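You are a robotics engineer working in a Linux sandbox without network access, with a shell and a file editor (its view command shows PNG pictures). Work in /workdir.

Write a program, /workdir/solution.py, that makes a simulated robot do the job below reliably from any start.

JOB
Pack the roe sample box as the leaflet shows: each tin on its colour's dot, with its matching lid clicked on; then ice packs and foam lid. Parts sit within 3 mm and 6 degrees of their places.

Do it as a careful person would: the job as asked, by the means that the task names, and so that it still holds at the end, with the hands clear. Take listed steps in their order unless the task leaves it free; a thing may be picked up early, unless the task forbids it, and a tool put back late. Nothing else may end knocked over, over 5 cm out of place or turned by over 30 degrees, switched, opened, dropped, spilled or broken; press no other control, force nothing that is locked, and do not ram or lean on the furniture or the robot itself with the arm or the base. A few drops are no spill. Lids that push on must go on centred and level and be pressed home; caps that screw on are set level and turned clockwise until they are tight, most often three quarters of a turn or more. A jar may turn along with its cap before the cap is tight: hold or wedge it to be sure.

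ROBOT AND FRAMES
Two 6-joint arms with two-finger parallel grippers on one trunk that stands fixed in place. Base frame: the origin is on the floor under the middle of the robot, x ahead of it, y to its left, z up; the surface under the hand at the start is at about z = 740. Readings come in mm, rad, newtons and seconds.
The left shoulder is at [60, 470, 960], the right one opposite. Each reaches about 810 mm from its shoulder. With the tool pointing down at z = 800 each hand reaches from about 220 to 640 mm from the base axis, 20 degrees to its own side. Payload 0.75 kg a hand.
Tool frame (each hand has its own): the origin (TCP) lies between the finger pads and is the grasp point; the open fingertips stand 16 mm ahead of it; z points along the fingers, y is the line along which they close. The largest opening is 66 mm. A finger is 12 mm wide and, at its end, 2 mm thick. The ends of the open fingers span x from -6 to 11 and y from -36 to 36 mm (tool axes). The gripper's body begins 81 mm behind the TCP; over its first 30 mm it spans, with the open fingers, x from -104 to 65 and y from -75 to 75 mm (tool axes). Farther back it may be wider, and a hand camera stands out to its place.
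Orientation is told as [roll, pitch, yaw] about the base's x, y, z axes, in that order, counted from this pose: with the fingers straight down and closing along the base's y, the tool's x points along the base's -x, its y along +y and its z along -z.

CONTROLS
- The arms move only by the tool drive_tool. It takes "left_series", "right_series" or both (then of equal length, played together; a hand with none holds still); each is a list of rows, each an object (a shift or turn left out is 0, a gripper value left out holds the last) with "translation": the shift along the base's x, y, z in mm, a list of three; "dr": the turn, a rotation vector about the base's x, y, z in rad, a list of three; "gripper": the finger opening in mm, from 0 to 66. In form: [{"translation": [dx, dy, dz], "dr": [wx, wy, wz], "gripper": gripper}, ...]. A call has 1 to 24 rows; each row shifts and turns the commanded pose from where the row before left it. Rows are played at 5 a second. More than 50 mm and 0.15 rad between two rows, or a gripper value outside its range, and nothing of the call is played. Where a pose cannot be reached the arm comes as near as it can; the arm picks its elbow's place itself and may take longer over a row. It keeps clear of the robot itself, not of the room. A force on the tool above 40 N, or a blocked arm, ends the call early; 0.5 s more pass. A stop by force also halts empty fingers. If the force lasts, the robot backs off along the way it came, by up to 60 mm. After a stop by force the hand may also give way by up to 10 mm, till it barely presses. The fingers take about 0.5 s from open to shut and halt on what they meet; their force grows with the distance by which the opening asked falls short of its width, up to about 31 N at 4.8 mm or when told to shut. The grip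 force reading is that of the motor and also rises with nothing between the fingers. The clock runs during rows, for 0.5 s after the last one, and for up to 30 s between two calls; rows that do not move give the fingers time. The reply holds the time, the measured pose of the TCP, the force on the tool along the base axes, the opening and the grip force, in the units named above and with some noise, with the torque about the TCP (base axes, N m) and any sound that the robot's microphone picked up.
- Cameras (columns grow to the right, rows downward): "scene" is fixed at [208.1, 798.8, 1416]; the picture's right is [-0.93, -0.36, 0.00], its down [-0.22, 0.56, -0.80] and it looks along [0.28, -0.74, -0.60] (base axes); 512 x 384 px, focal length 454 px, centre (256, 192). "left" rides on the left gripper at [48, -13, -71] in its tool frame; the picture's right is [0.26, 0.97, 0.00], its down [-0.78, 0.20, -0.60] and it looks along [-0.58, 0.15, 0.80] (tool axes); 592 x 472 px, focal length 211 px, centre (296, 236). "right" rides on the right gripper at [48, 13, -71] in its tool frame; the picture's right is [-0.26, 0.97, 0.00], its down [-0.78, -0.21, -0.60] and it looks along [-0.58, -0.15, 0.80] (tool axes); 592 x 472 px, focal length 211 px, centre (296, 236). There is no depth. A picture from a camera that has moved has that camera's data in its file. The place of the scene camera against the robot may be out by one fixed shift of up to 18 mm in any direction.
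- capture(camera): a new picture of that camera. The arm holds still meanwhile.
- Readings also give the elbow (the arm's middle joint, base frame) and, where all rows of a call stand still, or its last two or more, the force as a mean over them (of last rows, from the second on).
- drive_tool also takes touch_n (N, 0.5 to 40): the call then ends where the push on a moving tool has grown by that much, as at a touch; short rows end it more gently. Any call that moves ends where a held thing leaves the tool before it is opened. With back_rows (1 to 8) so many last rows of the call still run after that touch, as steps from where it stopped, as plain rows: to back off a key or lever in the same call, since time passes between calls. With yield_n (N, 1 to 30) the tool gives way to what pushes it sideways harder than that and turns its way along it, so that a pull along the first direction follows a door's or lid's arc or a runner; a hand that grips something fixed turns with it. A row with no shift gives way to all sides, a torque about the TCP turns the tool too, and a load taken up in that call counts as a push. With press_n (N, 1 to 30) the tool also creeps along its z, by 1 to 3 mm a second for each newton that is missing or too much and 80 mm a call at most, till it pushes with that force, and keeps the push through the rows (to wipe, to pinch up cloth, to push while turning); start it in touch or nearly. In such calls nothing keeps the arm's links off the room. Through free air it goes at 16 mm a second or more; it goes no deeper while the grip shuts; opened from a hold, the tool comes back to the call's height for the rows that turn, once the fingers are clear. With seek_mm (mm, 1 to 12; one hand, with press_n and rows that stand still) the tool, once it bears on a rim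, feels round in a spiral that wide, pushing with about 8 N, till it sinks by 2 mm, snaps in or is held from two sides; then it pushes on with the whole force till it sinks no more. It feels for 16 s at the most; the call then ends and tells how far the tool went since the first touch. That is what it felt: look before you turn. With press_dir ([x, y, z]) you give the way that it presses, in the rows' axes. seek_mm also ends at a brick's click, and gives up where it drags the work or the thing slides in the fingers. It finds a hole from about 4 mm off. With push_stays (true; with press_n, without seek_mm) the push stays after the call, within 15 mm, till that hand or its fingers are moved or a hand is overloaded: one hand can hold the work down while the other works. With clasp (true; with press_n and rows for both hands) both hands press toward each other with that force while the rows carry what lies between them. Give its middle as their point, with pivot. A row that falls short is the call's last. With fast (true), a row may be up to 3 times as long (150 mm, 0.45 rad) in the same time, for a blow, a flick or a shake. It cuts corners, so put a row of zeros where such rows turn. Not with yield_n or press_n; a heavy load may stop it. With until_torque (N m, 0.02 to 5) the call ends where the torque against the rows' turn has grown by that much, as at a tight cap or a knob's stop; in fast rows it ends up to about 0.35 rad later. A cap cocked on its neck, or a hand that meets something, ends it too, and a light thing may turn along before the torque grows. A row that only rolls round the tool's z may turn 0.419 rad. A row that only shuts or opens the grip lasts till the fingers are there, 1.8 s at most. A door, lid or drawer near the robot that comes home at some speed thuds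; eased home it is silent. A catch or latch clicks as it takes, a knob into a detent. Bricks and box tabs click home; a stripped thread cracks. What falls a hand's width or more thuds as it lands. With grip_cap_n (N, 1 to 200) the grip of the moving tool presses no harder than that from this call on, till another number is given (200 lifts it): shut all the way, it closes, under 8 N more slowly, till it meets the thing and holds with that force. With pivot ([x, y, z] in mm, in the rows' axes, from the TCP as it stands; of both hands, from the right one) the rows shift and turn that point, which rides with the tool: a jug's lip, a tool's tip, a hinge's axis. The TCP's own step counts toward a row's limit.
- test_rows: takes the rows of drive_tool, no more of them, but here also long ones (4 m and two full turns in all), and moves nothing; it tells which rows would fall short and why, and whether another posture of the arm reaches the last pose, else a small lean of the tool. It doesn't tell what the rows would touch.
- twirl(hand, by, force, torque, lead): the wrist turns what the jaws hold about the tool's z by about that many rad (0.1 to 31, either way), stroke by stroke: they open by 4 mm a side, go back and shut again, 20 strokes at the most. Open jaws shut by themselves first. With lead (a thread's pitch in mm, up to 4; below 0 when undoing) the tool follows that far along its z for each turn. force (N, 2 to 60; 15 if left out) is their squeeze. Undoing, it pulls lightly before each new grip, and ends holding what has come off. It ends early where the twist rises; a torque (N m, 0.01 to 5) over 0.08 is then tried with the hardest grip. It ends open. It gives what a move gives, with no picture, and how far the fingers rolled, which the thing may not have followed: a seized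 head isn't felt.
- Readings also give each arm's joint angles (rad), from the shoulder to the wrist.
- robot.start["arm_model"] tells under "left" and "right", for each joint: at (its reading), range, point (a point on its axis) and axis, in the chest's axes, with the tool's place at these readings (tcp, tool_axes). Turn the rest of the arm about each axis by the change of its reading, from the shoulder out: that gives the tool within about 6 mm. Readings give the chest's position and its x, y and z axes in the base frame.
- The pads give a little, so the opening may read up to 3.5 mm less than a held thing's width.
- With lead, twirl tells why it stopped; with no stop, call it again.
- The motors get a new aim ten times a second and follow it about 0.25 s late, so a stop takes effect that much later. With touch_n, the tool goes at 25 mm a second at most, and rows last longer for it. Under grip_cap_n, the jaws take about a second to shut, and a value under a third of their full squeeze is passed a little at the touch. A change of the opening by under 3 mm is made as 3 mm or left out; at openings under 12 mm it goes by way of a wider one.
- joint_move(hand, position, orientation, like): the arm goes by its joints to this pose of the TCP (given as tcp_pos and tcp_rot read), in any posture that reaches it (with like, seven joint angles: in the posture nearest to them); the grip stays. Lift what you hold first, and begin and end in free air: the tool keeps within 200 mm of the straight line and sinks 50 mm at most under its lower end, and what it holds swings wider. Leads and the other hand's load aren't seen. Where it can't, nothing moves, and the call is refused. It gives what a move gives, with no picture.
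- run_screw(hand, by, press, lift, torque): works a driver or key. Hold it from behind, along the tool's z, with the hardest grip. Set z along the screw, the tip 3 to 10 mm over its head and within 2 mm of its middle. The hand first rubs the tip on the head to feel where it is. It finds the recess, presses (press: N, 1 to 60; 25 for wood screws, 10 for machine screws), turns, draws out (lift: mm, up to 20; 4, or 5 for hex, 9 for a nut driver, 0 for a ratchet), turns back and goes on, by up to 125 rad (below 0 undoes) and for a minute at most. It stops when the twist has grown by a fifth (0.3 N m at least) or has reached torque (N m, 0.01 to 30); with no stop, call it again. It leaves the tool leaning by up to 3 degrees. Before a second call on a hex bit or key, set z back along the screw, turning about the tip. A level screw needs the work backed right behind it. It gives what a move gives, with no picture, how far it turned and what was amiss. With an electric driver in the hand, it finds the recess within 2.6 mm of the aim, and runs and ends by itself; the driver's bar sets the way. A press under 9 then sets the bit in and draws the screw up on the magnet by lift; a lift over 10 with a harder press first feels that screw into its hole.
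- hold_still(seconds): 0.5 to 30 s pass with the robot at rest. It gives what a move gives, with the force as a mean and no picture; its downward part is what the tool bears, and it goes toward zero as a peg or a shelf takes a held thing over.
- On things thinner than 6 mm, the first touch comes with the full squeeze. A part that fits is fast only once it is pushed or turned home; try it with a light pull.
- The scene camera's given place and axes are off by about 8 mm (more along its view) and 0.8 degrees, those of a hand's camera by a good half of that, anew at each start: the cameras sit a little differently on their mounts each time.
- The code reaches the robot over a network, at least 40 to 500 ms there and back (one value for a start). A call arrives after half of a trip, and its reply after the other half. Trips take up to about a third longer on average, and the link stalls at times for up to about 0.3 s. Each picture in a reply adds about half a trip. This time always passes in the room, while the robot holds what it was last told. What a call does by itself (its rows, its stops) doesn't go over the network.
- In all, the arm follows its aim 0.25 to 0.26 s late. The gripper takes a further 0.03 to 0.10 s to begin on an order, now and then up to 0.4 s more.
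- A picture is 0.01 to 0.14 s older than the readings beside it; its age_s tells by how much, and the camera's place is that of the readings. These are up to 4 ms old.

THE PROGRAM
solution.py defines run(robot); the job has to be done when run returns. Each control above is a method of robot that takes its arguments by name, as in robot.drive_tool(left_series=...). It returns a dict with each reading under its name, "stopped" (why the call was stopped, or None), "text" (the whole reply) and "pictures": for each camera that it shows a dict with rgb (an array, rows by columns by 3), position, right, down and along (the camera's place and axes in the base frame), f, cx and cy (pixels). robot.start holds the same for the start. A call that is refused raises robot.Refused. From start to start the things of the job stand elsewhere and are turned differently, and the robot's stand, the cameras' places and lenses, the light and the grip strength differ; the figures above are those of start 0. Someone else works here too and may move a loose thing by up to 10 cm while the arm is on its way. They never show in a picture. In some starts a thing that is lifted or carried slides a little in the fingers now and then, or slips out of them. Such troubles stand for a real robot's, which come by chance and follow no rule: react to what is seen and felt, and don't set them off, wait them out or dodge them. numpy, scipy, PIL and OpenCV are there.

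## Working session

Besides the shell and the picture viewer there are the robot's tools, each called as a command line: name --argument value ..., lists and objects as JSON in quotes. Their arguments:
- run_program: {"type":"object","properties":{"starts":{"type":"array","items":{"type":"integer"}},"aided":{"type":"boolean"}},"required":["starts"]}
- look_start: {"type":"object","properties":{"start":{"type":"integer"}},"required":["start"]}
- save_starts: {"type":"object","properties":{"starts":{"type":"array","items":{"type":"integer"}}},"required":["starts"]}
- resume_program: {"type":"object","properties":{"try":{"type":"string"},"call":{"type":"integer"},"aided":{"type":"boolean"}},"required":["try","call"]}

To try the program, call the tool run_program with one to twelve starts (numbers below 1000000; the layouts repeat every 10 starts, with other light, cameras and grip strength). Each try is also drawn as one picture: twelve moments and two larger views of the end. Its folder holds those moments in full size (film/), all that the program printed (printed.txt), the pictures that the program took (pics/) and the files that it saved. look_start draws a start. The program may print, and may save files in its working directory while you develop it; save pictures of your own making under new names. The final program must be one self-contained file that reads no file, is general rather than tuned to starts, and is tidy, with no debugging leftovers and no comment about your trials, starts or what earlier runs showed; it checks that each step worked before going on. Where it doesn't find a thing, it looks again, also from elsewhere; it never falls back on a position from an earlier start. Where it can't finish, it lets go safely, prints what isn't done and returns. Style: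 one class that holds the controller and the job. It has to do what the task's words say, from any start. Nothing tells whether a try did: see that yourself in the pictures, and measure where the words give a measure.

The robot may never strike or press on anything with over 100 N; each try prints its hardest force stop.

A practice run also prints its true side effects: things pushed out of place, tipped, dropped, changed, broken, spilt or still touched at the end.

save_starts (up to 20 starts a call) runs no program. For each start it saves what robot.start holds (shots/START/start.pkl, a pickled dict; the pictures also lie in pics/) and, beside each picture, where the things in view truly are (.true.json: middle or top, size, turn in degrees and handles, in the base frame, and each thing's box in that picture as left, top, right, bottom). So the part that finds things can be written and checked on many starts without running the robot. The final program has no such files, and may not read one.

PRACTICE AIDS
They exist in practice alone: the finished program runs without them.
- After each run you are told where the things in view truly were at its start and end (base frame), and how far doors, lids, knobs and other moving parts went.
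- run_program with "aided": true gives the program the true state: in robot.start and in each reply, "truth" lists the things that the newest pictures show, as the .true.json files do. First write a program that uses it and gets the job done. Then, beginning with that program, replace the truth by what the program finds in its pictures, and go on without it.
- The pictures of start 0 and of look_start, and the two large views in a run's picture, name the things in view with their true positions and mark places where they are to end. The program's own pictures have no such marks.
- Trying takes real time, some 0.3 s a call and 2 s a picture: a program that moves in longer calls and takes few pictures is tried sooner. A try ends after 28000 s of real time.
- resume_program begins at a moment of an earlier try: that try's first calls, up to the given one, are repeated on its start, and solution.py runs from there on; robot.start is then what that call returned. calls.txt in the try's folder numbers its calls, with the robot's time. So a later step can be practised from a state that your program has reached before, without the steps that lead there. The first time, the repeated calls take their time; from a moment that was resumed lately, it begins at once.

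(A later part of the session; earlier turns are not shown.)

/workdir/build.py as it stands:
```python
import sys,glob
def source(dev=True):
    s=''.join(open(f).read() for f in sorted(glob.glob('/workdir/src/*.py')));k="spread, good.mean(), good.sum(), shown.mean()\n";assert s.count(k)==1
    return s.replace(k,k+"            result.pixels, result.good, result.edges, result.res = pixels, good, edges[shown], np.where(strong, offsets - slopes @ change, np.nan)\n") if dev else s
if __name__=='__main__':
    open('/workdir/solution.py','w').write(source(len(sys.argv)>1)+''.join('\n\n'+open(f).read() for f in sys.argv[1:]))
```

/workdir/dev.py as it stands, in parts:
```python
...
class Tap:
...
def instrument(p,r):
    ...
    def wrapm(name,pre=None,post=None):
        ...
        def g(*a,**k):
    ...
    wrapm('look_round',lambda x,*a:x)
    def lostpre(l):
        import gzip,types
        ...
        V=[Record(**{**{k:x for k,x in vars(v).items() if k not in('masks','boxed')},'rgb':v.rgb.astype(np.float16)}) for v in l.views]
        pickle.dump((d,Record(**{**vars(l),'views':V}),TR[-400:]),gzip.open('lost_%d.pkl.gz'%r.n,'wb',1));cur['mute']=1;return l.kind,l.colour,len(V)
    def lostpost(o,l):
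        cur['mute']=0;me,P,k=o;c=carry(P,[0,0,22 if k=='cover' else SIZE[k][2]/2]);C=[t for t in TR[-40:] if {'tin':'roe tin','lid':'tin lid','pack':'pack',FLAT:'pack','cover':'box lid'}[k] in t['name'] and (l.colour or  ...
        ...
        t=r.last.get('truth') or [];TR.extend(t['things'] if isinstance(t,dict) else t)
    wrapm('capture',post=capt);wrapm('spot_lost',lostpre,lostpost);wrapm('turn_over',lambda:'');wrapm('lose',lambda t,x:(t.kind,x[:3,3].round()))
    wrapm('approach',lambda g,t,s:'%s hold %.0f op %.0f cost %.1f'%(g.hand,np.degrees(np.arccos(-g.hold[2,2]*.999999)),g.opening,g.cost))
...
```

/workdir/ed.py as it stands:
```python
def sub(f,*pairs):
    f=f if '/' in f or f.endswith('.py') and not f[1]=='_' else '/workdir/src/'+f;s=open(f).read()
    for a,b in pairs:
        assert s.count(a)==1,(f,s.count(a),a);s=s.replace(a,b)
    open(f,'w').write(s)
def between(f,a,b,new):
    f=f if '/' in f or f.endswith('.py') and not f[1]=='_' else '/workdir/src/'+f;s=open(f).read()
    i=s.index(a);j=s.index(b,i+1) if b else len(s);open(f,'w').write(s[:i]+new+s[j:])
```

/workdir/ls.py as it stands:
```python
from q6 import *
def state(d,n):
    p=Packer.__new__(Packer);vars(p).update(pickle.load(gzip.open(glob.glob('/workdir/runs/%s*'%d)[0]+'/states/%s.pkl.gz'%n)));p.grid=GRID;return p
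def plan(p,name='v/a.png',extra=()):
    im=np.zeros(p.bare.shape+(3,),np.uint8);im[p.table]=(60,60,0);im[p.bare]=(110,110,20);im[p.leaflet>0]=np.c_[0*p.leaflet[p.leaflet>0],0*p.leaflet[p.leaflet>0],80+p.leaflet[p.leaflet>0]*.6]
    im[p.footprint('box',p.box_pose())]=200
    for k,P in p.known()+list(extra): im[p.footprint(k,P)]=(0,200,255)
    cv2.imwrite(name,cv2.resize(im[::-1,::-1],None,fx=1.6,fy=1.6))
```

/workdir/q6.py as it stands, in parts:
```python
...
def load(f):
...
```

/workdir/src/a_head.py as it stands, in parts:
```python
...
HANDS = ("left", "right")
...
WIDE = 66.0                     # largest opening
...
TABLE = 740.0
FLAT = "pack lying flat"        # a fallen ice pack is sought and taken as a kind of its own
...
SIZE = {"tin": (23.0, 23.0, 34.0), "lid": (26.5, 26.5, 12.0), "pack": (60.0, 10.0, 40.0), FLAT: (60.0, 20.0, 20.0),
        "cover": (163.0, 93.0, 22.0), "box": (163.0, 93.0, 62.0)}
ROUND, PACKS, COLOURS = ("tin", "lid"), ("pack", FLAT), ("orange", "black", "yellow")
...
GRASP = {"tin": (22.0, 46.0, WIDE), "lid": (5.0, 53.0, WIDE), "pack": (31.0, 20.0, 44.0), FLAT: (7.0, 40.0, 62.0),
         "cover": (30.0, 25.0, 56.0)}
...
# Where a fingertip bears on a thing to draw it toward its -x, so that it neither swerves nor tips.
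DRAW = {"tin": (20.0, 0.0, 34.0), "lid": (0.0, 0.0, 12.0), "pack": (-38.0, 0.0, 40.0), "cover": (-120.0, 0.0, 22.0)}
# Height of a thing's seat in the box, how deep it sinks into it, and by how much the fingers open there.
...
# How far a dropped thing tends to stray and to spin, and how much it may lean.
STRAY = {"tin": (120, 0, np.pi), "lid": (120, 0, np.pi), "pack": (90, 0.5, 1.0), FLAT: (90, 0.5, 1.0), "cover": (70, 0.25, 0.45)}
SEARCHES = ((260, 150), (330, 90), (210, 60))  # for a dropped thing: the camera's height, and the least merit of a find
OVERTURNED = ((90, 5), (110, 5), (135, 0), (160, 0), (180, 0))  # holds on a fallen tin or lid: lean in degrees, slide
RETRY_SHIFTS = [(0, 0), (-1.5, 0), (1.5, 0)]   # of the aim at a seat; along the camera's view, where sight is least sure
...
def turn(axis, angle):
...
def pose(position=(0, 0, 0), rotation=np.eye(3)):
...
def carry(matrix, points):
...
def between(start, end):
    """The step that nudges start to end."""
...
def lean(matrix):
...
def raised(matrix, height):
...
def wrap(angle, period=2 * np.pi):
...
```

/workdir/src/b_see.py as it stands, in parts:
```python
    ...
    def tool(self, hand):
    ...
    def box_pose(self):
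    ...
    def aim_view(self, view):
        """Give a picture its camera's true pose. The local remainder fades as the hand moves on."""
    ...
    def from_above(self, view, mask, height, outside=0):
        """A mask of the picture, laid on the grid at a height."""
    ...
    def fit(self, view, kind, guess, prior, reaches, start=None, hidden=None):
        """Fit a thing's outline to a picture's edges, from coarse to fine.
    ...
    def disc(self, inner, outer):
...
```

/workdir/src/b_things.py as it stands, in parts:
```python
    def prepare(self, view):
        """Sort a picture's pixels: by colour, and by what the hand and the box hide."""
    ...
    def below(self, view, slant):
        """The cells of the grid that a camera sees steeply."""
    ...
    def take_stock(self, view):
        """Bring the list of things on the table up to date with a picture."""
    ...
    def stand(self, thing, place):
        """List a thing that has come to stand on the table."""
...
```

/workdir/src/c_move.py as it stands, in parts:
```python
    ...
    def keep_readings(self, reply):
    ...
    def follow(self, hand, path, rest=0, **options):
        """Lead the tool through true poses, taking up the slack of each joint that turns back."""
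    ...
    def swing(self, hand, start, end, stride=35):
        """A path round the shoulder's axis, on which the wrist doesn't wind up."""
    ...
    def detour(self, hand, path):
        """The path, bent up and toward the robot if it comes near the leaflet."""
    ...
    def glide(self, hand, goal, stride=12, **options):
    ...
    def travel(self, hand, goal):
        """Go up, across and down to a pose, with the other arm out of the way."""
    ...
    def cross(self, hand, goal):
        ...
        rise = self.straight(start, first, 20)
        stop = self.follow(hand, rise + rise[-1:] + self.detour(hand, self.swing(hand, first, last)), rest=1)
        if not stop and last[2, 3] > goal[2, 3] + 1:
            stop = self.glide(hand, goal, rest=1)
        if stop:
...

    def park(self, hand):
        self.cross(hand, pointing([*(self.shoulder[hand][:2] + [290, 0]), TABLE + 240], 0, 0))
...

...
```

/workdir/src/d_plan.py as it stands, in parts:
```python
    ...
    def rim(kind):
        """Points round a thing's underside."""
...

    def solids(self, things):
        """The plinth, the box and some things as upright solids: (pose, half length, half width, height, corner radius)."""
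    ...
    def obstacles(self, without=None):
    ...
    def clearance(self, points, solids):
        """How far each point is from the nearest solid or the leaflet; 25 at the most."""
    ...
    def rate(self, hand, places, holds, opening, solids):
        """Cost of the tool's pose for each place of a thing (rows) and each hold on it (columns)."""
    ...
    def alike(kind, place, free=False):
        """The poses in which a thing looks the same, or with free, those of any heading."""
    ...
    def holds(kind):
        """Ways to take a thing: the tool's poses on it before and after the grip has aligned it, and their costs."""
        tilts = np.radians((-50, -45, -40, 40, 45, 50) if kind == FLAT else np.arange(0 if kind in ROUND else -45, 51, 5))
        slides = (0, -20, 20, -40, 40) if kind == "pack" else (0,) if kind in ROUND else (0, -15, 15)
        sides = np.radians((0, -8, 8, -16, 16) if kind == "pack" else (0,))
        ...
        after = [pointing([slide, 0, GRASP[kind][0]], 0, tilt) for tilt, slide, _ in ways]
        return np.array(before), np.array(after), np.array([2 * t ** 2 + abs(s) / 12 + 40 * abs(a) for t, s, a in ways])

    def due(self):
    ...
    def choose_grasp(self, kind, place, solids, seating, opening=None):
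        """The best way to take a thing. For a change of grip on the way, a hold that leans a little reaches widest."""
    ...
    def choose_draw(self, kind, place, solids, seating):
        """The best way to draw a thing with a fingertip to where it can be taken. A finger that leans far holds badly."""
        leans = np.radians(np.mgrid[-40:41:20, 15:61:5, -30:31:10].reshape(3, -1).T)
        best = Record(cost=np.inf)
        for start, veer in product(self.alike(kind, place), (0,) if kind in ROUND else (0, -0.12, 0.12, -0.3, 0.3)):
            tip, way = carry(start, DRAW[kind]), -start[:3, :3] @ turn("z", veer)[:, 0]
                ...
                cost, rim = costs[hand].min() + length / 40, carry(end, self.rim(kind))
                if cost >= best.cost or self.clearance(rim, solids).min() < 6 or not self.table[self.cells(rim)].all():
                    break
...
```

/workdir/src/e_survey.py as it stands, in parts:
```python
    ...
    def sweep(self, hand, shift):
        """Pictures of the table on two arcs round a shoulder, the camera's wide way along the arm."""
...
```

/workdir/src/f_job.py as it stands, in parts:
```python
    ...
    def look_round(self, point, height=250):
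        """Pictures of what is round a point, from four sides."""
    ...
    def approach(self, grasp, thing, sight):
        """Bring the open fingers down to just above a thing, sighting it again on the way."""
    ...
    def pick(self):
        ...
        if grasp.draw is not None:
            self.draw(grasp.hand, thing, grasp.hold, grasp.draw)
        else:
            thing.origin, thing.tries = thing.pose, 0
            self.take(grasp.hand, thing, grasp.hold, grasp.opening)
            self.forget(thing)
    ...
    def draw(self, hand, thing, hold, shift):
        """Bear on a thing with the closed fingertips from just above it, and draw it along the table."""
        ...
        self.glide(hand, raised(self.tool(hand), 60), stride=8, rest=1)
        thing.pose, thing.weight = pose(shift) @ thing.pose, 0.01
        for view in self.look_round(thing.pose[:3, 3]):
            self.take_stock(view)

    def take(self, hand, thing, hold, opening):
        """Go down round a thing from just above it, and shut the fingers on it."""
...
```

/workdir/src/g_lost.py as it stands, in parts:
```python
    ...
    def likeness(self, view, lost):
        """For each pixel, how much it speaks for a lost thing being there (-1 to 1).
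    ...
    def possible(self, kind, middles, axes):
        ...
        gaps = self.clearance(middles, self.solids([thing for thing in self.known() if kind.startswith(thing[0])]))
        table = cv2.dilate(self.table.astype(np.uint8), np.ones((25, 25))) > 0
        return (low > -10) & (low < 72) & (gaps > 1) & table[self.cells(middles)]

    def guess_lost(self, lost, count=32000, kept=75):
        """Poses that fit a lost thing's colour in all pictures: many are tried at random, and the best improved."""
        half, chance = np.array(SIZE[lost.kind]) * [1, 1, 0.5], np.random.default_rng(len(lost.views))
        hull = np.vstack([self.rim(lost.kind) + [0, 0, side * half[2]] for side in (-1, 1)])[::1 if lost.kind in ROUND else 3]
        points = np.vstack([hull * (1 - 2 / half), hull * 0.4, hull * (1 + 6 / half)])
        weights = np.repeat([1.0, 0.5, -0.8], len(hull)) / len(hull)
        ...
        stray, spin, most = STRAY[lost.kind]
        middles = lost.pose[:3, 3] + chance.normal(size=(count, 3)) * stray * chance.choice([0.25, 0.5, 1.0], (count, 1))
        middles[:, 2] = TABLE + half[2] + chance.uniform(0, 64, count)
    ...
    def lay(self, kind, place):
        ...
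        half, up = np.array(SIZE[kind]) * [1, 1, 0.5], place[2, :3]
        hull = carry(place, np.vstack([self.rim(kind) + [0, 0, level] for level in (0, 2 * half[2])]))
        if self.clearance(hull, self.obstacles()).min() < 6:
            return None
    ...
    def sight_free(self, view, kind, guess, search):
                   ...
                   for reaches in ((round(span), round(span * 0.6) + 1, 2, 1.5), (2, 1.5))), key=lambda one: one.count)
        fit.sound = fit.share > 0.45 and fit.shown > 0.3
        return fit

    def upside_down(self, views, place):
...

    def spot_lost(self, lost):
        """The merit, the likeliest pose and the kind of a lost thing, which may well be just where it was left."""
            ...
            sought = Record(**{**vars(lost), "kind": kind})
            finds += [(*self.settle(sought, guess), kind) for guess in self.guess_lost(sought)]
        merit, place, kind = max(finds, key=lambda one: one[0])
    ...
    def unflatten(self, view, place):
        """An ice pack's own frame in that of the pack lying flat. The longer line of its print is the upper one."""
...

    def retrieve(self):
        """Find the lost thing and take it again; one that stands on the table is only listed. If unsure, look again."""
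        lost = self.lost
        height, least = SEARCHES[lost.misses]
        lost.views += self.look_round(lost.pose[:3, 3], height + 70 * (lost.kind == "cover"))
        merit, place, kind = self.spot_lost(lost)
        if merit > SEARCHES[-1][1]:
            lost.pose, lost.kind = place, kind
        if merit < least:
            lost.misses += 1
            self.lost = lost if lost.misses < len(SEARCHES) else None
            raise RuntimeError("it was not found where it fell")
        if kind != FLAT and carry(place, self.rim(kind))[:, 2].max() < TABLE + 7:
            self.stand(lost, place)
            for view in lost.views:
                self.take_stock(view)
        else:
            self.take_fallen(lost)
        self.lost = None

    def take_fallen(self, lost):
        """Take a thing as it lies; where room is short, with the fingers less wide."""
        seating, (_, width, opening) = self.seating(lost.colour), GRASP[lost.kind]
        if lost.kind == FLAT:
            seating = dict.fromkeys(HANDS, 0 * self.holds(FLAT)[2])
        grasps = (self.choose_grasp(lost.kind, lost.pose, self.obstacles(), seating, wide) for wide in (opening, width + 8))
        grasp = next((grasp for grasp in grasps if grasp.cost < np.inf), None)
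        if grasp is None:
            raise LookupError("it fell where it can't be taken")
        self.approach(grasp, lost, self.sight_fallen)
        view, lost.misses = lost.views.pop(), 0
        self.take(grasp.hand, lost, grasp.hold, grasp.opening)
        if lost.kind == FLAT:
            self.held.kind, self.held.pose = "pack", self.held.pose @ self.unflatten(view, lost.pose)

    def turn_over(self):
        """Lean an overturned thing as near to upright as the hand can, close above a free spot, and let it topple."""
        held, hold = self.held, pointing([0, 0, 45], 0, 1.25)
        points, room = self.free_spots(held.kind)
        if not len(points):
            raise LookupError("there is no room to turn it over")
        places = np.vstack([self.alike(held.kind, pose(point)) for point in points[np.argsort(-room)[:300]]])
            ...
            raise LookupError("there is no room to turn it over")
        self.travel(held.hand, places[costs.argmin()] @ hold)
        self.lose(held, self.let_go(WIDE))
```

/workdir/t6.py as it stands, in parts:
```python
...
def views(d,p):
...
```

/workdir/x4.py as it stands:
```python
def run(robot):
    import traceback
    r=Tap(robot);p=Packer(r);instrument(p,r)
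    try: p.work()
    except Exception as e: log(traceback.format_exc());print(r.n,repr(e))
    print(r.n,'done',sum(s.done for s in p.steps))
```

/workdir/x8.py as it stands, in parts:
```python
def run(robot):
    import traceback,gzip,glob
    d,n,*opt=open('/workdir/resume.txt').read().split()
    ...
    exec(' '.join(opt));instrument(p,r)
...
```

```bash
cd /workdir && export OMP_NUM_THREADS=1 && cat > /tmp/e.py <<'E'
from ed import *
sub('c_move.py',
("""        stop = self.follow(hand, rise + rise[-1:] + self.detour(hand, self.swing(hand, first, last)), rest=1)
        if not stop and""","""        stop = self.follow(hand, rise + rise[-1:] + self.detour(hand, self.swing(hand, first, last)), rest=1)
        self.check_wrist(hand)
        if not stop and"""),
("""    def park(self, hand):""","""    def check_wrist(self, hand):
        \"\"\"The calibration doesn't hold for a wrist that has flipped over on its way: lift it and turn it back.\"\"\"
        *arm, roll, pitch, spin = self.reply[hand + "_joint angles"]
        if pitch < 0:
            self.glide(hand, raised(self.tool(hand), 60), rest=1)
            with suppress(self.robot.Refused):
                self.keep_readings(self.robot.joint_move(
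                    hand=hand, position=self.reply[hand + "_tcp_pos"], orientation=self.reply[hand + "_tcp_rot"],
                    like=[*arm, wrap(roll + np.pi), -pitch, wrap(spin + np.pi)]))
            raise RuntimeError("the wrist flipped over")

    def park(self, hand):"""))
between('g_lost.py',"        if not len(points):\n            raise LookupError(\"there is no room","        self.travel(held.hand, places[costs",
"""        places = np.array([self.alike(held.kind, pose(point)) for point in points[::3]]).reshape(-1, 4, 4)
        costs = np.repeat(200 / room[::3], 24) + np.linalg.norm(places[:, :3, 3] - self.shoulder[held.hand], axis=1) / 80
        if not len(places) or np.isinf((costs := costs + self.rate(held.hand, places, hold[None], WIDE, self.obstacles())[:, 0]).min()):
            raise LookupError("there is no room to turn it over")
""")
sub('a_head.py',('''"pack": (-38.0, 0.0, 40.0), "cover": (-120.0, 0.0, 22.0)}''','''"pack": (-38.0, 0.0, 40.0), FLAT: (-38.0, 0.0, 20.0),
        "cover": (-120.0, 0.0, 22.0)}'''))
E
PYTHONPATH=/workdir:$PYTHONPATH python3 /tmp/e.py; for s in 100 101 102 103 104 106 107; do echo "== $s"; grep -v "sink\|lower\|align\|learn\|creep" runs/032_start$s/log.txt | tail -9 | cut -c1-170; tail -2 runs/032_start$s/printed.txt | cut -c1-200; done
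```

```text
== 100
593   pick held [ 2.5 -0.  19.1] op 51.7
593 insert lid [-70.  35.] left
595 INJECT lid orange lift/row 19
595 insert RAISED RuntimeError('it slipped out of the fingers')
595 recover RuntimeError('it slipped out of the fingers')
595 lose ('lid', array([526., -23., 829.]))
596 look_round [526.45 -22.77 828.78]
602 spot_lost ('lid', 'orange', 2)
602   spot_lost lid merit 154 at [529.  10. 774.] inbox [-113.   34.   34.] lean 135 true ([529.0, 12.0, 777.0], 133)
Not packed: orange tin lid, black tin lid, yellow tin lid, ice pack, ice pack, foam lid (it fell where it can't be taken)
603 done 9 slips 4
== 101
522 recover RuntimeError('the fingers did not get round it')
522 look_round [490.62 -15.99 776.22]
522   detour 40
527 spot_lost ('tin', 'black', 2)
527   spot_lost tin merit 61 at [470. -31. 807.] inbox [-119.  -27.   67.] lean 104 true ([492.0, -26.0, 786.0], 62)
527 recover RuntimeError('it was not found where it fell')
527 look_round [469.98 -14.92 810.83]
531 spot_lost ('tin', 'black', 4)
531   spot_lost tin merit 194 at [448. -26. 787.] inbox [-124.  -49.   47.] lean 104 true ([446.0, -24.0, 787.0], 104)
Not packed: black tin, black tin, orange tin lid, orange tin lid, black tin lid, black tin lid, yellow tin lid, yellow tin lid, ice pack, ice pack, foam lid (it fell where it can't be taken)
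532 done 4 slips 4
== 102
982 survey (1.0,)
1046   choose_thing pack None [ 348. -172.] left cost 9.9 tilt 25
1046 approach left hold 25 op 44 cost 9.9
1051 look_round [ 348.31 -171.5   740.  ]
1061 approach RAISED RuntimeError('it was not where it had been seen')
1061 pick RAISED RuntimeError('it was not where it had been seen')
1061 recover RuntimeError('it was not where it had been seen')
1061 pick 
1061 pick RAISED LookupError('too many surveys')
Not packed: ice pack, foam lid (too many surveys)
1062 done 13 slips 5
== 103
1132   choose_thing pack None [607. 106.] left cost 11.3 tilt 48
1132 approach left hold 48 op 0 cost 11.3
1140 draw ('left', 80)
1145 look_round [600.49 185.88 740.  ]
1154 pick 
1154   choose_thing pack None [607. 106.] left cost 11.3 tilt 48
1154 approach left hold 48 op 0 cost 11.3
1162 draw ('left', 80)
1169 look_round [600.63 185.93 740.  ]
Not packed: ice pack, foam lid (it was not where it had been seen)
1179 done 13 slips 2
== 104
516 recover RuntimeError('it slipped out of the fingers')
516 lose ('lid', array([ 448., -228.,  832.]))
517 look_round [ 447.7  -228.17  831.99]
526 spot_lost ('lid', 'orange', 4)
526   spot_lost lid merit 64 at [ 463. -372.  767.] inbox [ 73. -32.  27.] lean 131 true ([360.0, 231.0, 746.0], 0)
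526 recover RuntimeError('it was not found where it fell')
526 look_round [ 467.06 -369.58  770.97]
534 spot_lost ('lid', 'orange', 8)
534   spot_lost lid merit 97 at [ 463. -373.  767.] inbox [ 74. -33.  27.] lean 53 true ([360.0, 231.0, 746.0], 0)
Not packed: orange tin lid, orange tin lid, black tin lid, yellow tin lid, ice pack, ice pack, foam lid (it fell where it can't be taken)
535 done 8 slips 3
== 106
778 set_down 
778   choose_spot [650. 340.]
780 INJECT pack None lift/row 8
780 set_down RAISED RuntimeError('it slipped out of the fingers')
780 recover RuntimeError('it slipped out of the fingers')
780 lose ('pack', array([473.,  34., 826.]))
781 look_round [473.4   34.22 826.48]
790 spot_lost ('pack', None, 4)
790   spot_lost pack lying flat merit 213 at [386.   3. 745.] inbox [ -55. -158.    5.] lean 0 true ([387.0, 9.0, 750.0], 90)
Not packed: ice pack, foam lid (it fell where it can't be taken)
791 done 13 slips 6
== 107
176 recover RuntimeError('it slipped out of the fingers')
176 lose ('tin', array([548.,  -9., 834.]))
177 look_round [548.15  -9.47 834.35]
182 spot_lost ('tin', 'black', 2)
182   spot_lost tin merit 47 at [527.   4. 795.] inbox [-62.  27.  55.] lean 42 true ([531.0, -51.0, 771.0], 0)
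182 recover RuntimeError('it was not found where it fell')
182 look_round [548.15  -9.47 834.35]
186 spot_lost ('tin', 'black', 4)
186   spot_lost tin merit 141 at [753.  40. 768.] inbox [-102.  252.   28.] lean 77 true ([608.0, 46.0, 763.0], 91)
Not packed: black tin, yellow tin, yellow tin, orange tin lid, orange tin lid, black tin lid, black tin lid, yellow tin lid, yellow tin lid, ice pack, ice pack, foam lid (it fell where it can't be tak
187 done 3 slips 1
```

```bash
cd /workdir && export OMP_NUM_THREADS=1 && cat > /tmp/e.py <<'E'
from ls import *
p,lost,t=load('/workdir/runs/032_start106/lost_790.pkl.gz')
m,P,k=p.spot_lost(lost);print(m,k,P.round(2));lost.kind=k;lost.pose=P
pickle.dump((P,k),open('/tmp/p106.pkl','wb'))
plan(p,extra=[(k,P)])
b,a,c=p.holds(FLAT)
for h in HANDS:
    pl=p.alike(FLAT,P)
    print(h,np.isfinite(p.rate(h,pl,b,62,p.obstacles())).sum(),np.isfinite(p.rate(h,pl,b,62,[])).sum())
seating=dict.fromkeys(HANDS,0*c)
t0=time.time();g=p.choose_draw(FLAT,P,p.obstacles(),seating);print(g.cost,vars(g).get('hand'),vars(g).get('draw'),time.time()-t0)
E
PYTHONPATH=/workdir:$PYTHONPATH python3 /tmp/e.py
```

```text
211.0 pack lying flat [[ -0.01   1.     0.   386.02]
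 [ -1.    -0.01  -0.     3.21]
 [ -0.    -0.     1.   735.15]
 [  0.     0.     0.     1.  ]]
left 0 0
right 0 0
inf None None 5.946524143218994
```

View /workdir/v/a.png

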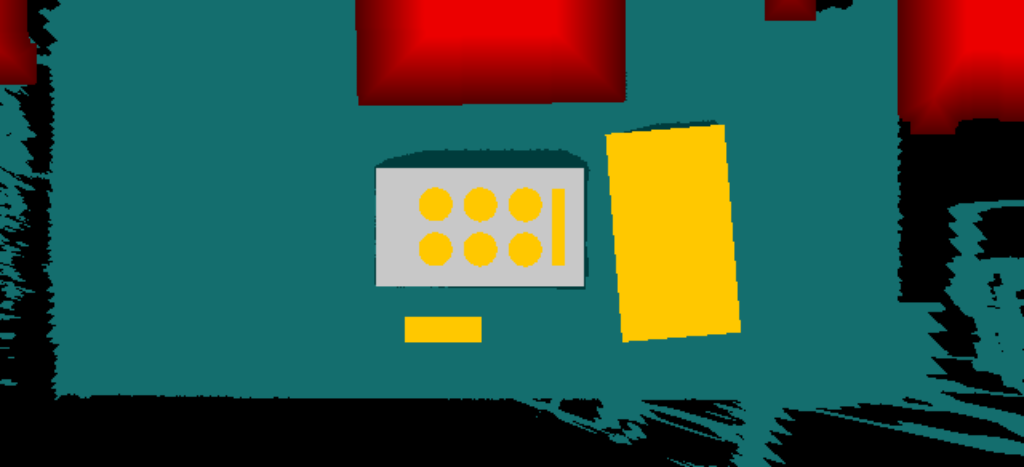

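```bash
cd /workdir && export OMP_NUM_THREADS=1 && cat > /tmp/e.py <<'E'
from ed import *
sub('a_head.py',
('''SEARCHES = ((260, 150), (330, 90), (210, 60))  # for a dropped thing: the camera's height, and the least merit of a find
''','''# Searches for a dropped thing: the camera's height, the least merit of a find, and whether the whole table is scoured first.
SEARCHES = ((260, 150, False), (330, 90, False), (260, 90, True), (210, 60, False))
'''),
('''"pack": (90, 0.5, 1.0), FLAT: (90, 0.5, 1.0)''','''"pack": (90, 0.6, 1.0), FLAT: (90, 0.8, 1.0)'''))
sub('d_plan.py',
('''    def solids(self, things):''','''    def hull(self, kind):
        """Points round a thing's underside and top."""
        return np.vstack([self.rim(kind) + [0, 0, level] for level in (0, SIZE[kind][2])])

    def solids(self, things):'''))
sub('f_job.py',
('''            self.draw(grasp.hand, thing, grasp.hold, grasp.draw)
''','''            self.draw(grasp.hand, thing, grasp.hold, grasp.draw)
            for view in self.look_round(thing.pose[:3, 3]):
                self.take_stock(view)
'''),
('''        thing.pose, thing.weight = pose(shift) @ thing.pose, 0.01
        for view in self.look_round(thing.pose[:3, 3]):
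            self.take_stock(view)
''','''        thing.pose, thing.weight = pose(shift) @ thing.pose, 0.01
'''))
sub('g_lost.py',
('''        table = cv2.dilate(self.table.astype(np.uint8), np.ones((25, 25))) > 0
''','''        table = (cv2.dilate(self.table.astype(np.uint8), np.ones((25, 25))) > 0) & (self.leaflet == 0)
'''),
('''    def guess_lost(self, lost, count=32000, kept=75):
        """Poses that fit a lost thing's colour in all pictures: many are tried at random, and the best improved."""
''','''    def scour(self, lost):
        """Look over the whole table. Gives the point outside the box at which most speaks for a lost thing."""
        signs, weights = np.zeros(self.bare.shape), np.ones(self.bare.shape)
        for view in [view for hand in HANDS for view in self.sweep(hand, 0)]:
            self.aim_view(view)
            self.prepare(view)
            shown = self.below(view, 1.0) * self.from_above(view, view.boxed == 0, TABLE + 12)
            signs += shown * (self.from_above(view, self.likeness(view, lost), TABLE + 12) + 1)
            weights += shown
        score = cv2.filter2D(signs / weights, -1, self.disc(0, 20)) * self.bare * self.table
        return self.grid[np.unravel_index(score.argmax(), score.shape)] + [0, 0, TABLE]

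    def guess_lost(self, lost, centre, count=32000, kept=75):
        """Poses round a point that fit a lost thing's colour in all pictures: many are tried at random, and the best improved."""
'''),
('''        hull = np.vstack([self.rim(lost.kind) + [0, 0, side * half[2]] for side in (-1, 1)])[::1 if lost.kind in ROUND else 3]
''','''        hull = (self.hull(lost.kind) - [0, 0, half[2]])[::1 if lost.kind in ROUND else 3]
'''),
('''        middles = lost.pose[:3, 3] + chance''','''        middles = centre + chance'''),
('''        hull = carry(place, np.vstack([self.rim(kind) + [0, 0, level] for level in (0, 2 * half[2])]))
''','''        hull = carry(place, self.hull(kind))
'''),
('''        fit.sound = fit.share > 0.45 and fit.shown > 0.3
''','''        fit.sound = fit.share > 0.45 and fit.shown > 0.3
        fit.pose = raised(fit.pose, max(TABLE - 2 - carry(fit.pose, self.hull(kind))[:, 2].min(), 0))
'''),
('''    def spot_lost(self, lost):''','''    def spot_lost(self, lost, centre):'''),
('''self.guess_lost(sought)]''','''self.guess_lost(sought, centre)]'''))
between('g_lost.py','    def retrieve(self):','    def turn_over(self):','''    def retrieve(self):
        """Find the lost thing and take it again; one that stands on the table is only listed. If unsure, look again."""
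        lost = self.lost
        height, least, afar = SEARCHES[lost.misses]
        centre = self.scour(lost) if afar else lost.pose[:3, 3]
        lost.views += self.look_round(centre, height + 70 * (lost.kind == "cover"))
        merit, place, kind = self.spot_lost(lost, centre)
        if merit > SEARCHES[-1][1]:
            lost.pose, lost.kind = place, kind
        if merit > least and kind != FLAT and carry(place, self.rim(kind))[:, 2].max() < TABLE + 7:
            self.stand(lost, place)
            self.lost = None
            for view in lost.views:
                self.take_stock(view)
        elif merit > least and (grasp := self.choose_fallen(lost)).cost < np.inf:
            self.take_fallen(lost, grasp)
        elif lost.misses + 1 < len(SEARCHES):
            lost.misses += 1
        elif merit > least:
            raise LookupError("it fell where it can't be taken")
        else:
            self.lost = None

    def choose_fallen(self, lost):
        """How to take a thing as it lies; where room is short, with the fingers less wide, or after drawing it clear."""
        seating, (_, width, opening) = self.seating(lost.colour), GRASP[lost.kind]
        if lost.kind == FLAT:
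            seating = dict.fromkeys(HANDS, 0 * self.holds(FLAT)[2])
        for wide in (opening, width + 8):
            grasp = self.choose_grasp(lost.kind, lost.pose, self.obstacles(), seating, wide)
            if grasp.cost < np.inf:
                return grasp
        drawable = lost.kind == FLAT and lean(lost.pose) < 0.1
        return self.choose_draw(FLAT, lost.pose, self.obstacles(), seating) if drawable else grasp

    def take_fallen(self, lost, grasp):
        """Take a fallen thing, or draw it to where it can be taken."""
        self.approach(grasp, lost, self.sight_fallen)
        view, lost.misses = lost.views.pop(), 0
        if grasp.draw is not None:
            return self.draw(grasp.hand, lost, grasp.hold, grasp.draw)
        self.take(grasp.hand, lost, grasp.hold, grasp.opening)
        self.lost = None
        if lost.kind == FLAT:
            self.held.kind, self.held.pose = "pack", self.held.pose @ self.unflatten(view, lost.pose)

''')
sub('/workdir/x4.py',("def lostpre(l):","def lostpre(l,c):"),("Record(**{**vars(l),'views':V})","Record(**{**vars(l),'views':V,'centre':c})"),("def lostpost(o,l):","def lostpost(o,l,c):"),("wrapm('turn_over',lambda:'');","wrapm('turn_over',lambda:'');wrapm('scour',post=lambda o,l:o);"))
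sub('/workdir/q6.py',("p.spot_lost(lost)","p.spot_lost(lost,vars(lost).get('centre',lost.pose[:3,3]))"))
E
PYTHONPATH=/workdir:$PYTHONPATH python3 /tmp/e.py; cat > /tmp/e.py <<'E'
from ls import *
import rec
p,lost,t=load('/workdir/runs/032_start106/lost_790.pkl.gz')
m,P,k=p.spot_lost(lost,lost.pose[:3,3]);print(m,k,P[:3,3].round(2));lost.kind=k;lost.pose=P
g=p.choose_fallen(lost);print(g.cost,g.hand,g.draw)
B=p.box_pose()
for nm,Q in (('front',pose([0,-116,0])),('left',pose([-186,0,0],turn('z',np.pi/2))),('front skew',pose([60,-135,0],turn('z',.3))),('front perp',pose([60,-156,0],turn('z',np.pi/2)))):
    lost.pose=B@Q;t0=time.time();g=p.choose_fallen(lost);print(nm,lost.pose[:2,3].round(),g.cost,vars(g).get('hand'),vars(g).get('draw'),'%.0fs'%(time.time()-t0))
E
PYTHONPATH=/workdir:$PYTHONPATH python3 /tmp/e.py; grep -n "spot_lost\|survey\|lose" runs/032_start102/log.txt | tail -14 | cut -c1-170; ls runs/032_start102/states | sort -n | tail -12 | tr '\n' ' '
```

```text
213.0 pack lying flat [386.06   3.38 738.16]
4.840171718286779 left [-16.93  57.56   0.15]
front [428. -51.] inf None None 1s
left [544. 134.] inf None None 1s
front skew [ 409. -111.] inf None None 1s
front perp [ 388. -111.] 1.9963285430735325 right None 0s
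403:624 lose ('lid', array([439., 282., 832.]))
405:634 spot_lost ('lid', 'yellow', 4)
406:634   spot_lost lid merit 387 at [439. 281. 746.] inbox [-329. -108.    6.] lean 0 true ([441.0, 279.0, 746.0], 0)
531:800 lose ('pack', array([508., -61., 827.]))
533:811 spot_lost ('pack', None, 4)
534:811   spot_lost pack merit 22 at [ 537. -162.  801.] inbox [113. -10.  61.] lean 19 true ([546.0, -174.0, 774.0], 0)
537:815 spot_lost ('pack', None, 6)
538:815   spot_lost pack merit 15 at [ 558. -169.  805.] inbox [120.  11.  65.] lean 44 true ([546.0, -174.0, 774.0], 0)
541:823 spot_lost ('pack', None, 10)
542:823   spot_lost pack merit 20 at [ 528. -171.  795.] inbox [122. -18.  55.] lean 28 true ([546.0, -174.0, 774.0], 0)
545:823 survey (1.0,)
553:903 survey (1.0,)
561:982 survey (1.0,)
569:1061 pick RAISED LookupError('too many surveys')
765.pkl.gz 783.pkl.gz 784.pkl.gz 798.pkl.gz 800.pkl.gz 801.pkl.gz 811.pkl.gz 815.pkl.gz 823.pkl.gz 903.pkl.gz 982.pkl.gz 1061.pkl.gz Traceback (most recent call last):
  File "/tmp/e.py", line 106, in <module>
    sub('/workdir/x4.py',("def lostpre(l):","def lostpre(l,c):"),("Record(**{**vars(l),'views':V})","Record(**{**vars(l),'views':V,'centre':c})"),("def lostpost(o,l):","def lostpost(o,l,c):"),("wrapm('turn_over',lambda:'');","wrapm('turn_over',lambda:'');wrapm('scour',post=lambda o,l:o);"))
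    ~~~^^^^^^^^^^^^^^^^^^^^^^^^^^^^^^^^^^^^^^^^^^^^^^^^^^^^^^^^^^^^^^^^^^^^^^^^^^^^^^^^^^^^^^^^^^^^^^^^^^^^^^^^^^^^^^^^^^^^^^^^^^^^^^^^^^^^^^^^^^^^^^^^^^^^^^^^^^^^^^^^^^^^^^^^^^^^^^^^^^^^^^^^^^^^^^^^^^^^^^^^^^^^^^^^^^^^^^^^^^^^^^^^^^^^^^^^^^^^^^^^^^^^^^^^^^^^^^^^^^^^^^^^^^^^^^^^^^^^^^^^^^^^
  File "/workdir/ed.py", line 4, in sub
    assert s.count(a)==1,(f,s.count(a),a);s=s.replace(a,b)
           ^^^^^^^^^^^^^
AssertionError: ('/workdir/x4.py', 0, 'def lostpre(l):')
```

```bash
cd /workdir && export OMP_NUM_THREADS=1 && cat > /tmp/e2.py <<'E'
from ed import *
sub('/workdir/dev.py',("def lostpre(l):","def lostpre(l,c):"),("Record(**{**vars(l),'views':V})","Record(**{**vars(l),'views':V,'centre':c})"),("def lostpost(o,l):","def lostpost(o,l,c):"),("wrapm('turn_over',lambda:'');","wrapm('turn_over',lambda:'');wrapm('scour',post=lambda o,l:o);")) if 'def lostpre(l):' in open('/workdir/dev.py').read() else print([f for f in ('x4.py','slip.py') if 'lostpre' in open(f).read()])
sub('/workdir/q6.py',("p.spot_lost(lost)","p.spot_lost(lost,vars(lost).get('centre',lost.pose[:3,3]))"))
sub('d_plan.py',
('''        tilts = np.radians((-50, -45, -40, 40, 45, 50) if kind == FLAT else np.arange(0 if kind in ROUND else -45, 51, 5))
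''','''        tilts = np.radians(np.r_[-55:-34:5, 35:56:5] if kind == FLAT else np.arange(0 if kind in ROUND else -45, 51, 5))
        best = np.pi / 4 if kind == FLAT else 0
'''),
('''        return np.array(before), np.array(after), np.array([2 * t ** 2 + abs(s) / 12 + 40 * abs(a) for t, s, a in ways])
''','''        costs = [2 * (abs(tilt) - best) ** 2 + abs(slide) / 12 + 40 * abs(side) for tilt, slide, side in ways]
        return np.array(before), np.array(after), np.array(costs)
'''),
('''        best = Record(cost=np.inf)
        for start, veer''','''        best, room = Record(cost=np.inf), min(self.clearance(carry(place, self.rim(kind)), solids).min() - 0.1, 6)
        for start, veer'''),
('''self.clearance(rim, solids).min() < 6 or not''','''self.clearance(rim, solids).min() < room or not'''))
E
PYTHONPATH=/workdir:$PYTHONPATH python3 /tmp/e2.py; grep -c lostpre dev.py x4.py; PYTHONPATH=/workdir:$PYTHONPATH python3 /tmp/e.py
```

```text
dev.py:2
x4.py:0
213.0 pack lying flat [386.06   3.38 738.16]
4.387269693974953 left None
front [428. -51.] 6.7019354167534555 left [-41.09 133.83   0.  ] 5s
left [544. 134.] 5.333459457010996 left [-95.47  29.75   0.  ] 3s
front skew [ 409. -111.] 6.13625952881877 left None 0s
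front perp [ 388. -111.] 1.010749999576208 right None 0s
```

```bash
cd /workdir && export OMP_NUM_THREADS=1 && echo "032_start102 815 p.lost.misses=2" > resume.txt && python3 build.py dev.py x8.py && python3 -c "import ast;ast.parse(open('solution.py').read())" && sed -n '815p;816p' runs/032_start102/calls.txt | cut -c1-150; ls runs | tail -12 | tr '\n' ' '
```

```text
815 1171.0 s capture
816 1182.2 s drive_tool
032_start102 032_start103 032_start104 032_start105 032_start106 032_start107 033_start103 034_start103 035_start103 036_start103 037_start103 038_start103 
```

resume_program --try "032_start102" --call 815 --aided true

```text
start 102: the program ran to its end; ended at 1500 s after 201 calls; force stops 0; side effects: none; picture: runs/039_start102/film.png
truly, at the start (base frame, mm): orange roe tin middle [620.0, 255.0, 757.0], turned -94.0 degrees; orange roe tin middle [541.0, 172.0, 757.0], turned -134.0 degrees; black roe tin middle [466.0, 371.0, 757.0], turned -11.0 degrees; black roe tin middle [698.0, 242.0, 757.0], turned 52.0 degrees; yellow roe tin middle [534.0, 282.0, 757.0], turned 138.0 degrees; yellow roe tin middle [447.0, 177.0, 757.0], turned 24.0 degrees; small ice pack middle [308.0, -111.0, 760.0], turned -74.0 degrees; small ice pack middle [401.0, -167.0, 760.0], turned 112.0 degrees; foam box lid middle [482.0, -496.0, 762.0], turned -146.0 degrees; orange tin lid middle [364.0, 310.0, 746.0], turned -122.0 degrees; orange tin lid middle [383.0, 23.0, 746.0], turned -105.0 degrees; black tin lid middle [639.0, 405.0, 746.0], turned -14.0 degrees; black tin lid middle [330.0, 143.0, 746.0], turned 87.0 degrees; yellow tin lid middle [447.0, 465.0, 746.0], turned -172.0 degrees; yellow tin lid middle [448.0, 265.0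, 746.0], turned -86.0 degrees; foam sample box middle [545.0, -50.0, 771.0], turned -90.0 degrees
truly, at the end (base frame, mm): orange roe tin middle [581.0, 20.0, 771.0], turned -81.0 degrees; black roe tin middle [580.0, -51.0, 771.0], turned 52.0 degrees; yellow roe tin middle [581.0, -121.0, 771.0], turned -15.0 degrees; small ice pack middle [546.0, 72.0, 774.0], turned -180.0 degrees; foam box lid middle [545.0, -50.0, 817.0], turned 90.0 degrees; orange tin lid middle [582.0, 20.0, 785.0], turned 149.0 degrees; orange tin lid middle [512.0, 19.0, 785.0], turned -75.0 degrees; black tin lid middle [510.0, -50.0, 785.0], turned -59.0 degrees; black tin lid middle [581.0, -50.0, 785.0], turned 57.0 degrees; yellow tin lid middle [581.0, -121.0, 784.0], turned 70.0 degrees
201 done 15
```

```bash
cd /workdir && grep -v "sink\|lower\|align\|learn\|creep" runs/039_start102/log.txt | cut -c1-170 | head -30; echo "032_start105 443" > resume.txt
```

```text
64   scour [ 310.  -147.5  740. ]
64 look_round [ 310.  -147.5  740. ]
72 spot_lost ('pack', None, 10)
72   spot_lost pack lying flat merit 284 at [ 343. -177.  748.] inbox [ 127. -203.    8.] lean 0 true ([342.0, -179.0, 750.0], 90)
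72 approach right hold 40 op 62 cost 0.8
76   sight_fallen 0.89/78 [-0.4 -0.   1.5 -0.  -0.1 -0.2]
78   sight_fallen 0.92/81 [-0.  -0.1  0.1  0.1  0.1  0.3]
81   sight_fallen 0.93/82 [ 0.2  0.1  0.1 -0.  -0.1 -0. ]
85 set_down 
85   choose_spot [ 324.82 -199.32]
96 lose ('pack', array([ 325., -199.,  797.]))
97 look_round [ 324.72 -199.23  797.4 ]
106 spot_lost ('pack', None, 4)
106   spot_lost pack merit 322 at [ 330. -180.  799.] inbox [ 130. -217.   59.] lean 90 true ([329.0, -182.0, 800.0], 90)
106 approach left hold 25 op 44 cost 6.5
111   sight_fallen 0.89/100 [-2.4 -0.7 -0.5  0.3  0.2 14.2]
113   sight_fallen 0.94/105 [ 0.9 -0.4 -0.  -0.  -0.   1.5]
116   sight_fallen 0.97/109 [ 0.1 -0.3 -0.1  0.1 -0.   0.4]
116 approach RAISED RuntimeError('something is in the way')
116 recover RuntimeError('something is in the way')
116 look_round [ 322.94 -201.06  798.9 ]
126 spot_lost ('pack', None, 5)
126   spot_lost pack merit 395 at [ 323. -181.  799.] inbox [ 131. -224.   59.] lean 90 true ([321.0, -182.0, 800.0], 90)
126 approach left hold 30 op 44 cost 7.1
131   sight_fallen 0.95/106 [ 0.   0.3 -0.7  0.1 -0.1 -0.3]
133   sight_fallen 0.94/105 [-0.1 -0.1  0.2 -0.   0.   0.1]
136   sight_fallen 0.95/106 [ 0.1 -0.   0.5 -0.1 -0.   0. ]
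140 insert pack [-122.    0.] left
140   detour 80
158   insert True
```

resume_program --try "032_start105" --call 443 --aided true

```text
start 105: the program ran to its end; ended at 1734 s after 702 calls; force stops 0; side effects: none; picture: runs/040_start105/film.png
truly, at the start (base frame, mm): orange roe tin middle [554.0, 190.0, 757.0], turned -128.0 degrees; orange roe tin middle [552.0, 105.0, 757.0], turned 6.0 degrees; black roe tin middle [715.0, 213.0, 757.0], turned 118.0 degrees; black roe tin middle [633.0, 108.0, 757.0], turned -57.0 degrees; yellow roe tin middle [638.0, 297.0, 757.0], turned -99.0 degrees; yellow roe tin middle [553.0, 304.0, 757.0], turned -24.0 degrees; small ice pack middle [318.0, -94.0, 760.0], turned -83.0 degrees; small ice pack middle [397.0, -162.0, 760.0], turned 93.0 degrees; foam box lid middle [510.0, -538.0, 762.0], turned 159.0 degrees; orange tin lid middle [338.0, 179.0, 746.0], turned 107.0 degrees; orange tin lid middle [458.0, 73.0, 746.0], turned -51.0 degrees; black tin lid middle [446.0, 325.0, 746.0], turned 176.0 degrees; black tin lid middle [333.0, 31.0, 746.0], turned -32.0 degrees; yellow tin lid middle [355.0, 309.0, 746.0], turned -107.0 degrees; yellow tin lid middle [443.0, 161.0, 746.0], turned -14.0 degrees; foam sample box middle [545.0, -150.0, 771.0], turned -90.0 degrees
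truly, at the end (base frame, mm): orange roe tin middle [508.0, -80.0, 771.0], turned -48.0 degrees; orange roe tin middle [364.0, 82.0, 757.0], turned 13.0 degrees; black roe tin middle [509.0, -150.0, 771.0], turned -86.0 degrees; yellow roe tin middle [578.0, -221.0, 771.0], turned -37.0 degrees; yellow roe tin middle [508.0, -221.0, 771.0], turned 50.0 degrees; small ice pack middle [318.0, -94.0, 760.0], turned -83.0 degrees; small ice pack middle [391.0, -162.0, 760.0], turned 99.0 degrees; foam box lid middle [510.0, -538.0, 762.0], turned 159.0 degrees; orange tin lid middle [365.0, 83.0, 774.0], turned 64.0 degrees; orange tin lid middle [508.0, -80.0, 784.0], turned 6.0 degrees; black tin lid middle [578.0, -151.0, 784.0], turned 132.0 degrees; black tin lid middle [509.0, -150.0, 784.0], turned -63.0 degrees; yellow tin lid middle [578.0, -221.0, 784.0], turned -107.0 degrees; yellow tin lid middle [508.0, -221.0, 785.0], turned -88.0 degrees; foam sample box middle [544.0, -150.0, 771.0], turned -90.0 degrees
Not packed: orange tin lid, ice pack, ice pack, foam lid (none was found within reach)
702 done 11
```

```bash
cd /workdir && python3 sm.py 040; head -20 runs/040_start105/log.txt | cut -c1-170; grep -n "recover" runs/040_start105/log.txt | head -20
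```

```text
40_start105 |0 Tyr25 !flipped-over |3 Tyr25 |32 Tol20 sd |54 Tor30 |83 Tbl30 sd |104 Tbr10 |133 Tbl35 sd |156 Tbr20 |186 Lbr10 |222 Lor40 seek !go-in !the-fingers !the-fingers sd |264 Lor25 !been-seen |278 Lol35 |315 Lyl15 sd |337 Lyr10 |374 Lbl15 sd |397 Lbr20 |434 Lyl15 sd |457 Lyr15 SURVEY |559 Lor35 !been-seen SURVEY SURVEY
0 pick 
0   choose_thing tin yellow [ 706. -424.] right cost 3.1 tilt 25
0 approach right hold 25 op 66 cost 3.1
3 approach RAISED RuntimeError('the wrist flipped over')
3 pick RAISED RuntimeError('the wrist flipped over')
3 recover RuntimeError('the wrist flipped over')
3 pick 
3   choose_thing tin yellow [ 706. -424.] right cost 3.1 tilt 25
3 approach right hold 25 op 66 cost 3.1
7   learn tin 0.57/68/1.00 sur 2.9 step [28.6  2.1 -4.7  0.   0.3 -0.1]
9   learn tin 0.79/93/1.00 sur 0.6 step [-0.9 -0.   1.   0.1 -0.1 -0.2]
11   learn tin 0.72/85/1.00 sur 0.9 step [-0.4  0.   1.1  0.1 -0.2  0.3]
13   lower True [-0.3 -0.8 -0.7  0.   0.6 -0.7] F[-23.  -4.   4.] op65.8  
14   pick held [11.2  0.  34.4] op 44.8
14 insert tin [ 70. -35.] right
17   align True box 0.96/382 cont 0.82/28 held 0.82/75 rel(rad,tan,z) [12.2 10.8 62.8] lean 1.9 yaw 89.6 inhand [ 9.7 -0.  34.6] est-true [ 0.1 -0.6  0.8]
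19   align True box 0.90/298 cont 0.70/19 held 0.78/73 rel(rad,tan,z) [ 7.9  7.2 41.4] lean 0.1 yaw -90.0 inhand [ 9.7  0.  34.6] est-true [-0.6  0.1  0.4]
20   sink [-0.8 -0.5  0.2  0.  -0.   0.1] F[0. 2. 4.] op44.8  
21   sink [-0.3  0.   0.9 -0.  -0.1  0. ] F[1. 1. 4.] op44.8  
22   sink [ 0.3 -0.4 -0.1 -0.1 -0.1 -0.1] F[2. 1. 4.] op44.8  
6:3 recover RuntimeError('the wrist flipped over')
194:251 recover RuntimeError('it did not go in')
197:253 recover RuntimeError('it does not show in the fingers')
200:255 recover RuntimeError('it does not show in the fingers')
211:278 recover RuntimeError('it was not where it had been seen')
377:574 recover RuntimeError('it was not where it had been seen')
```

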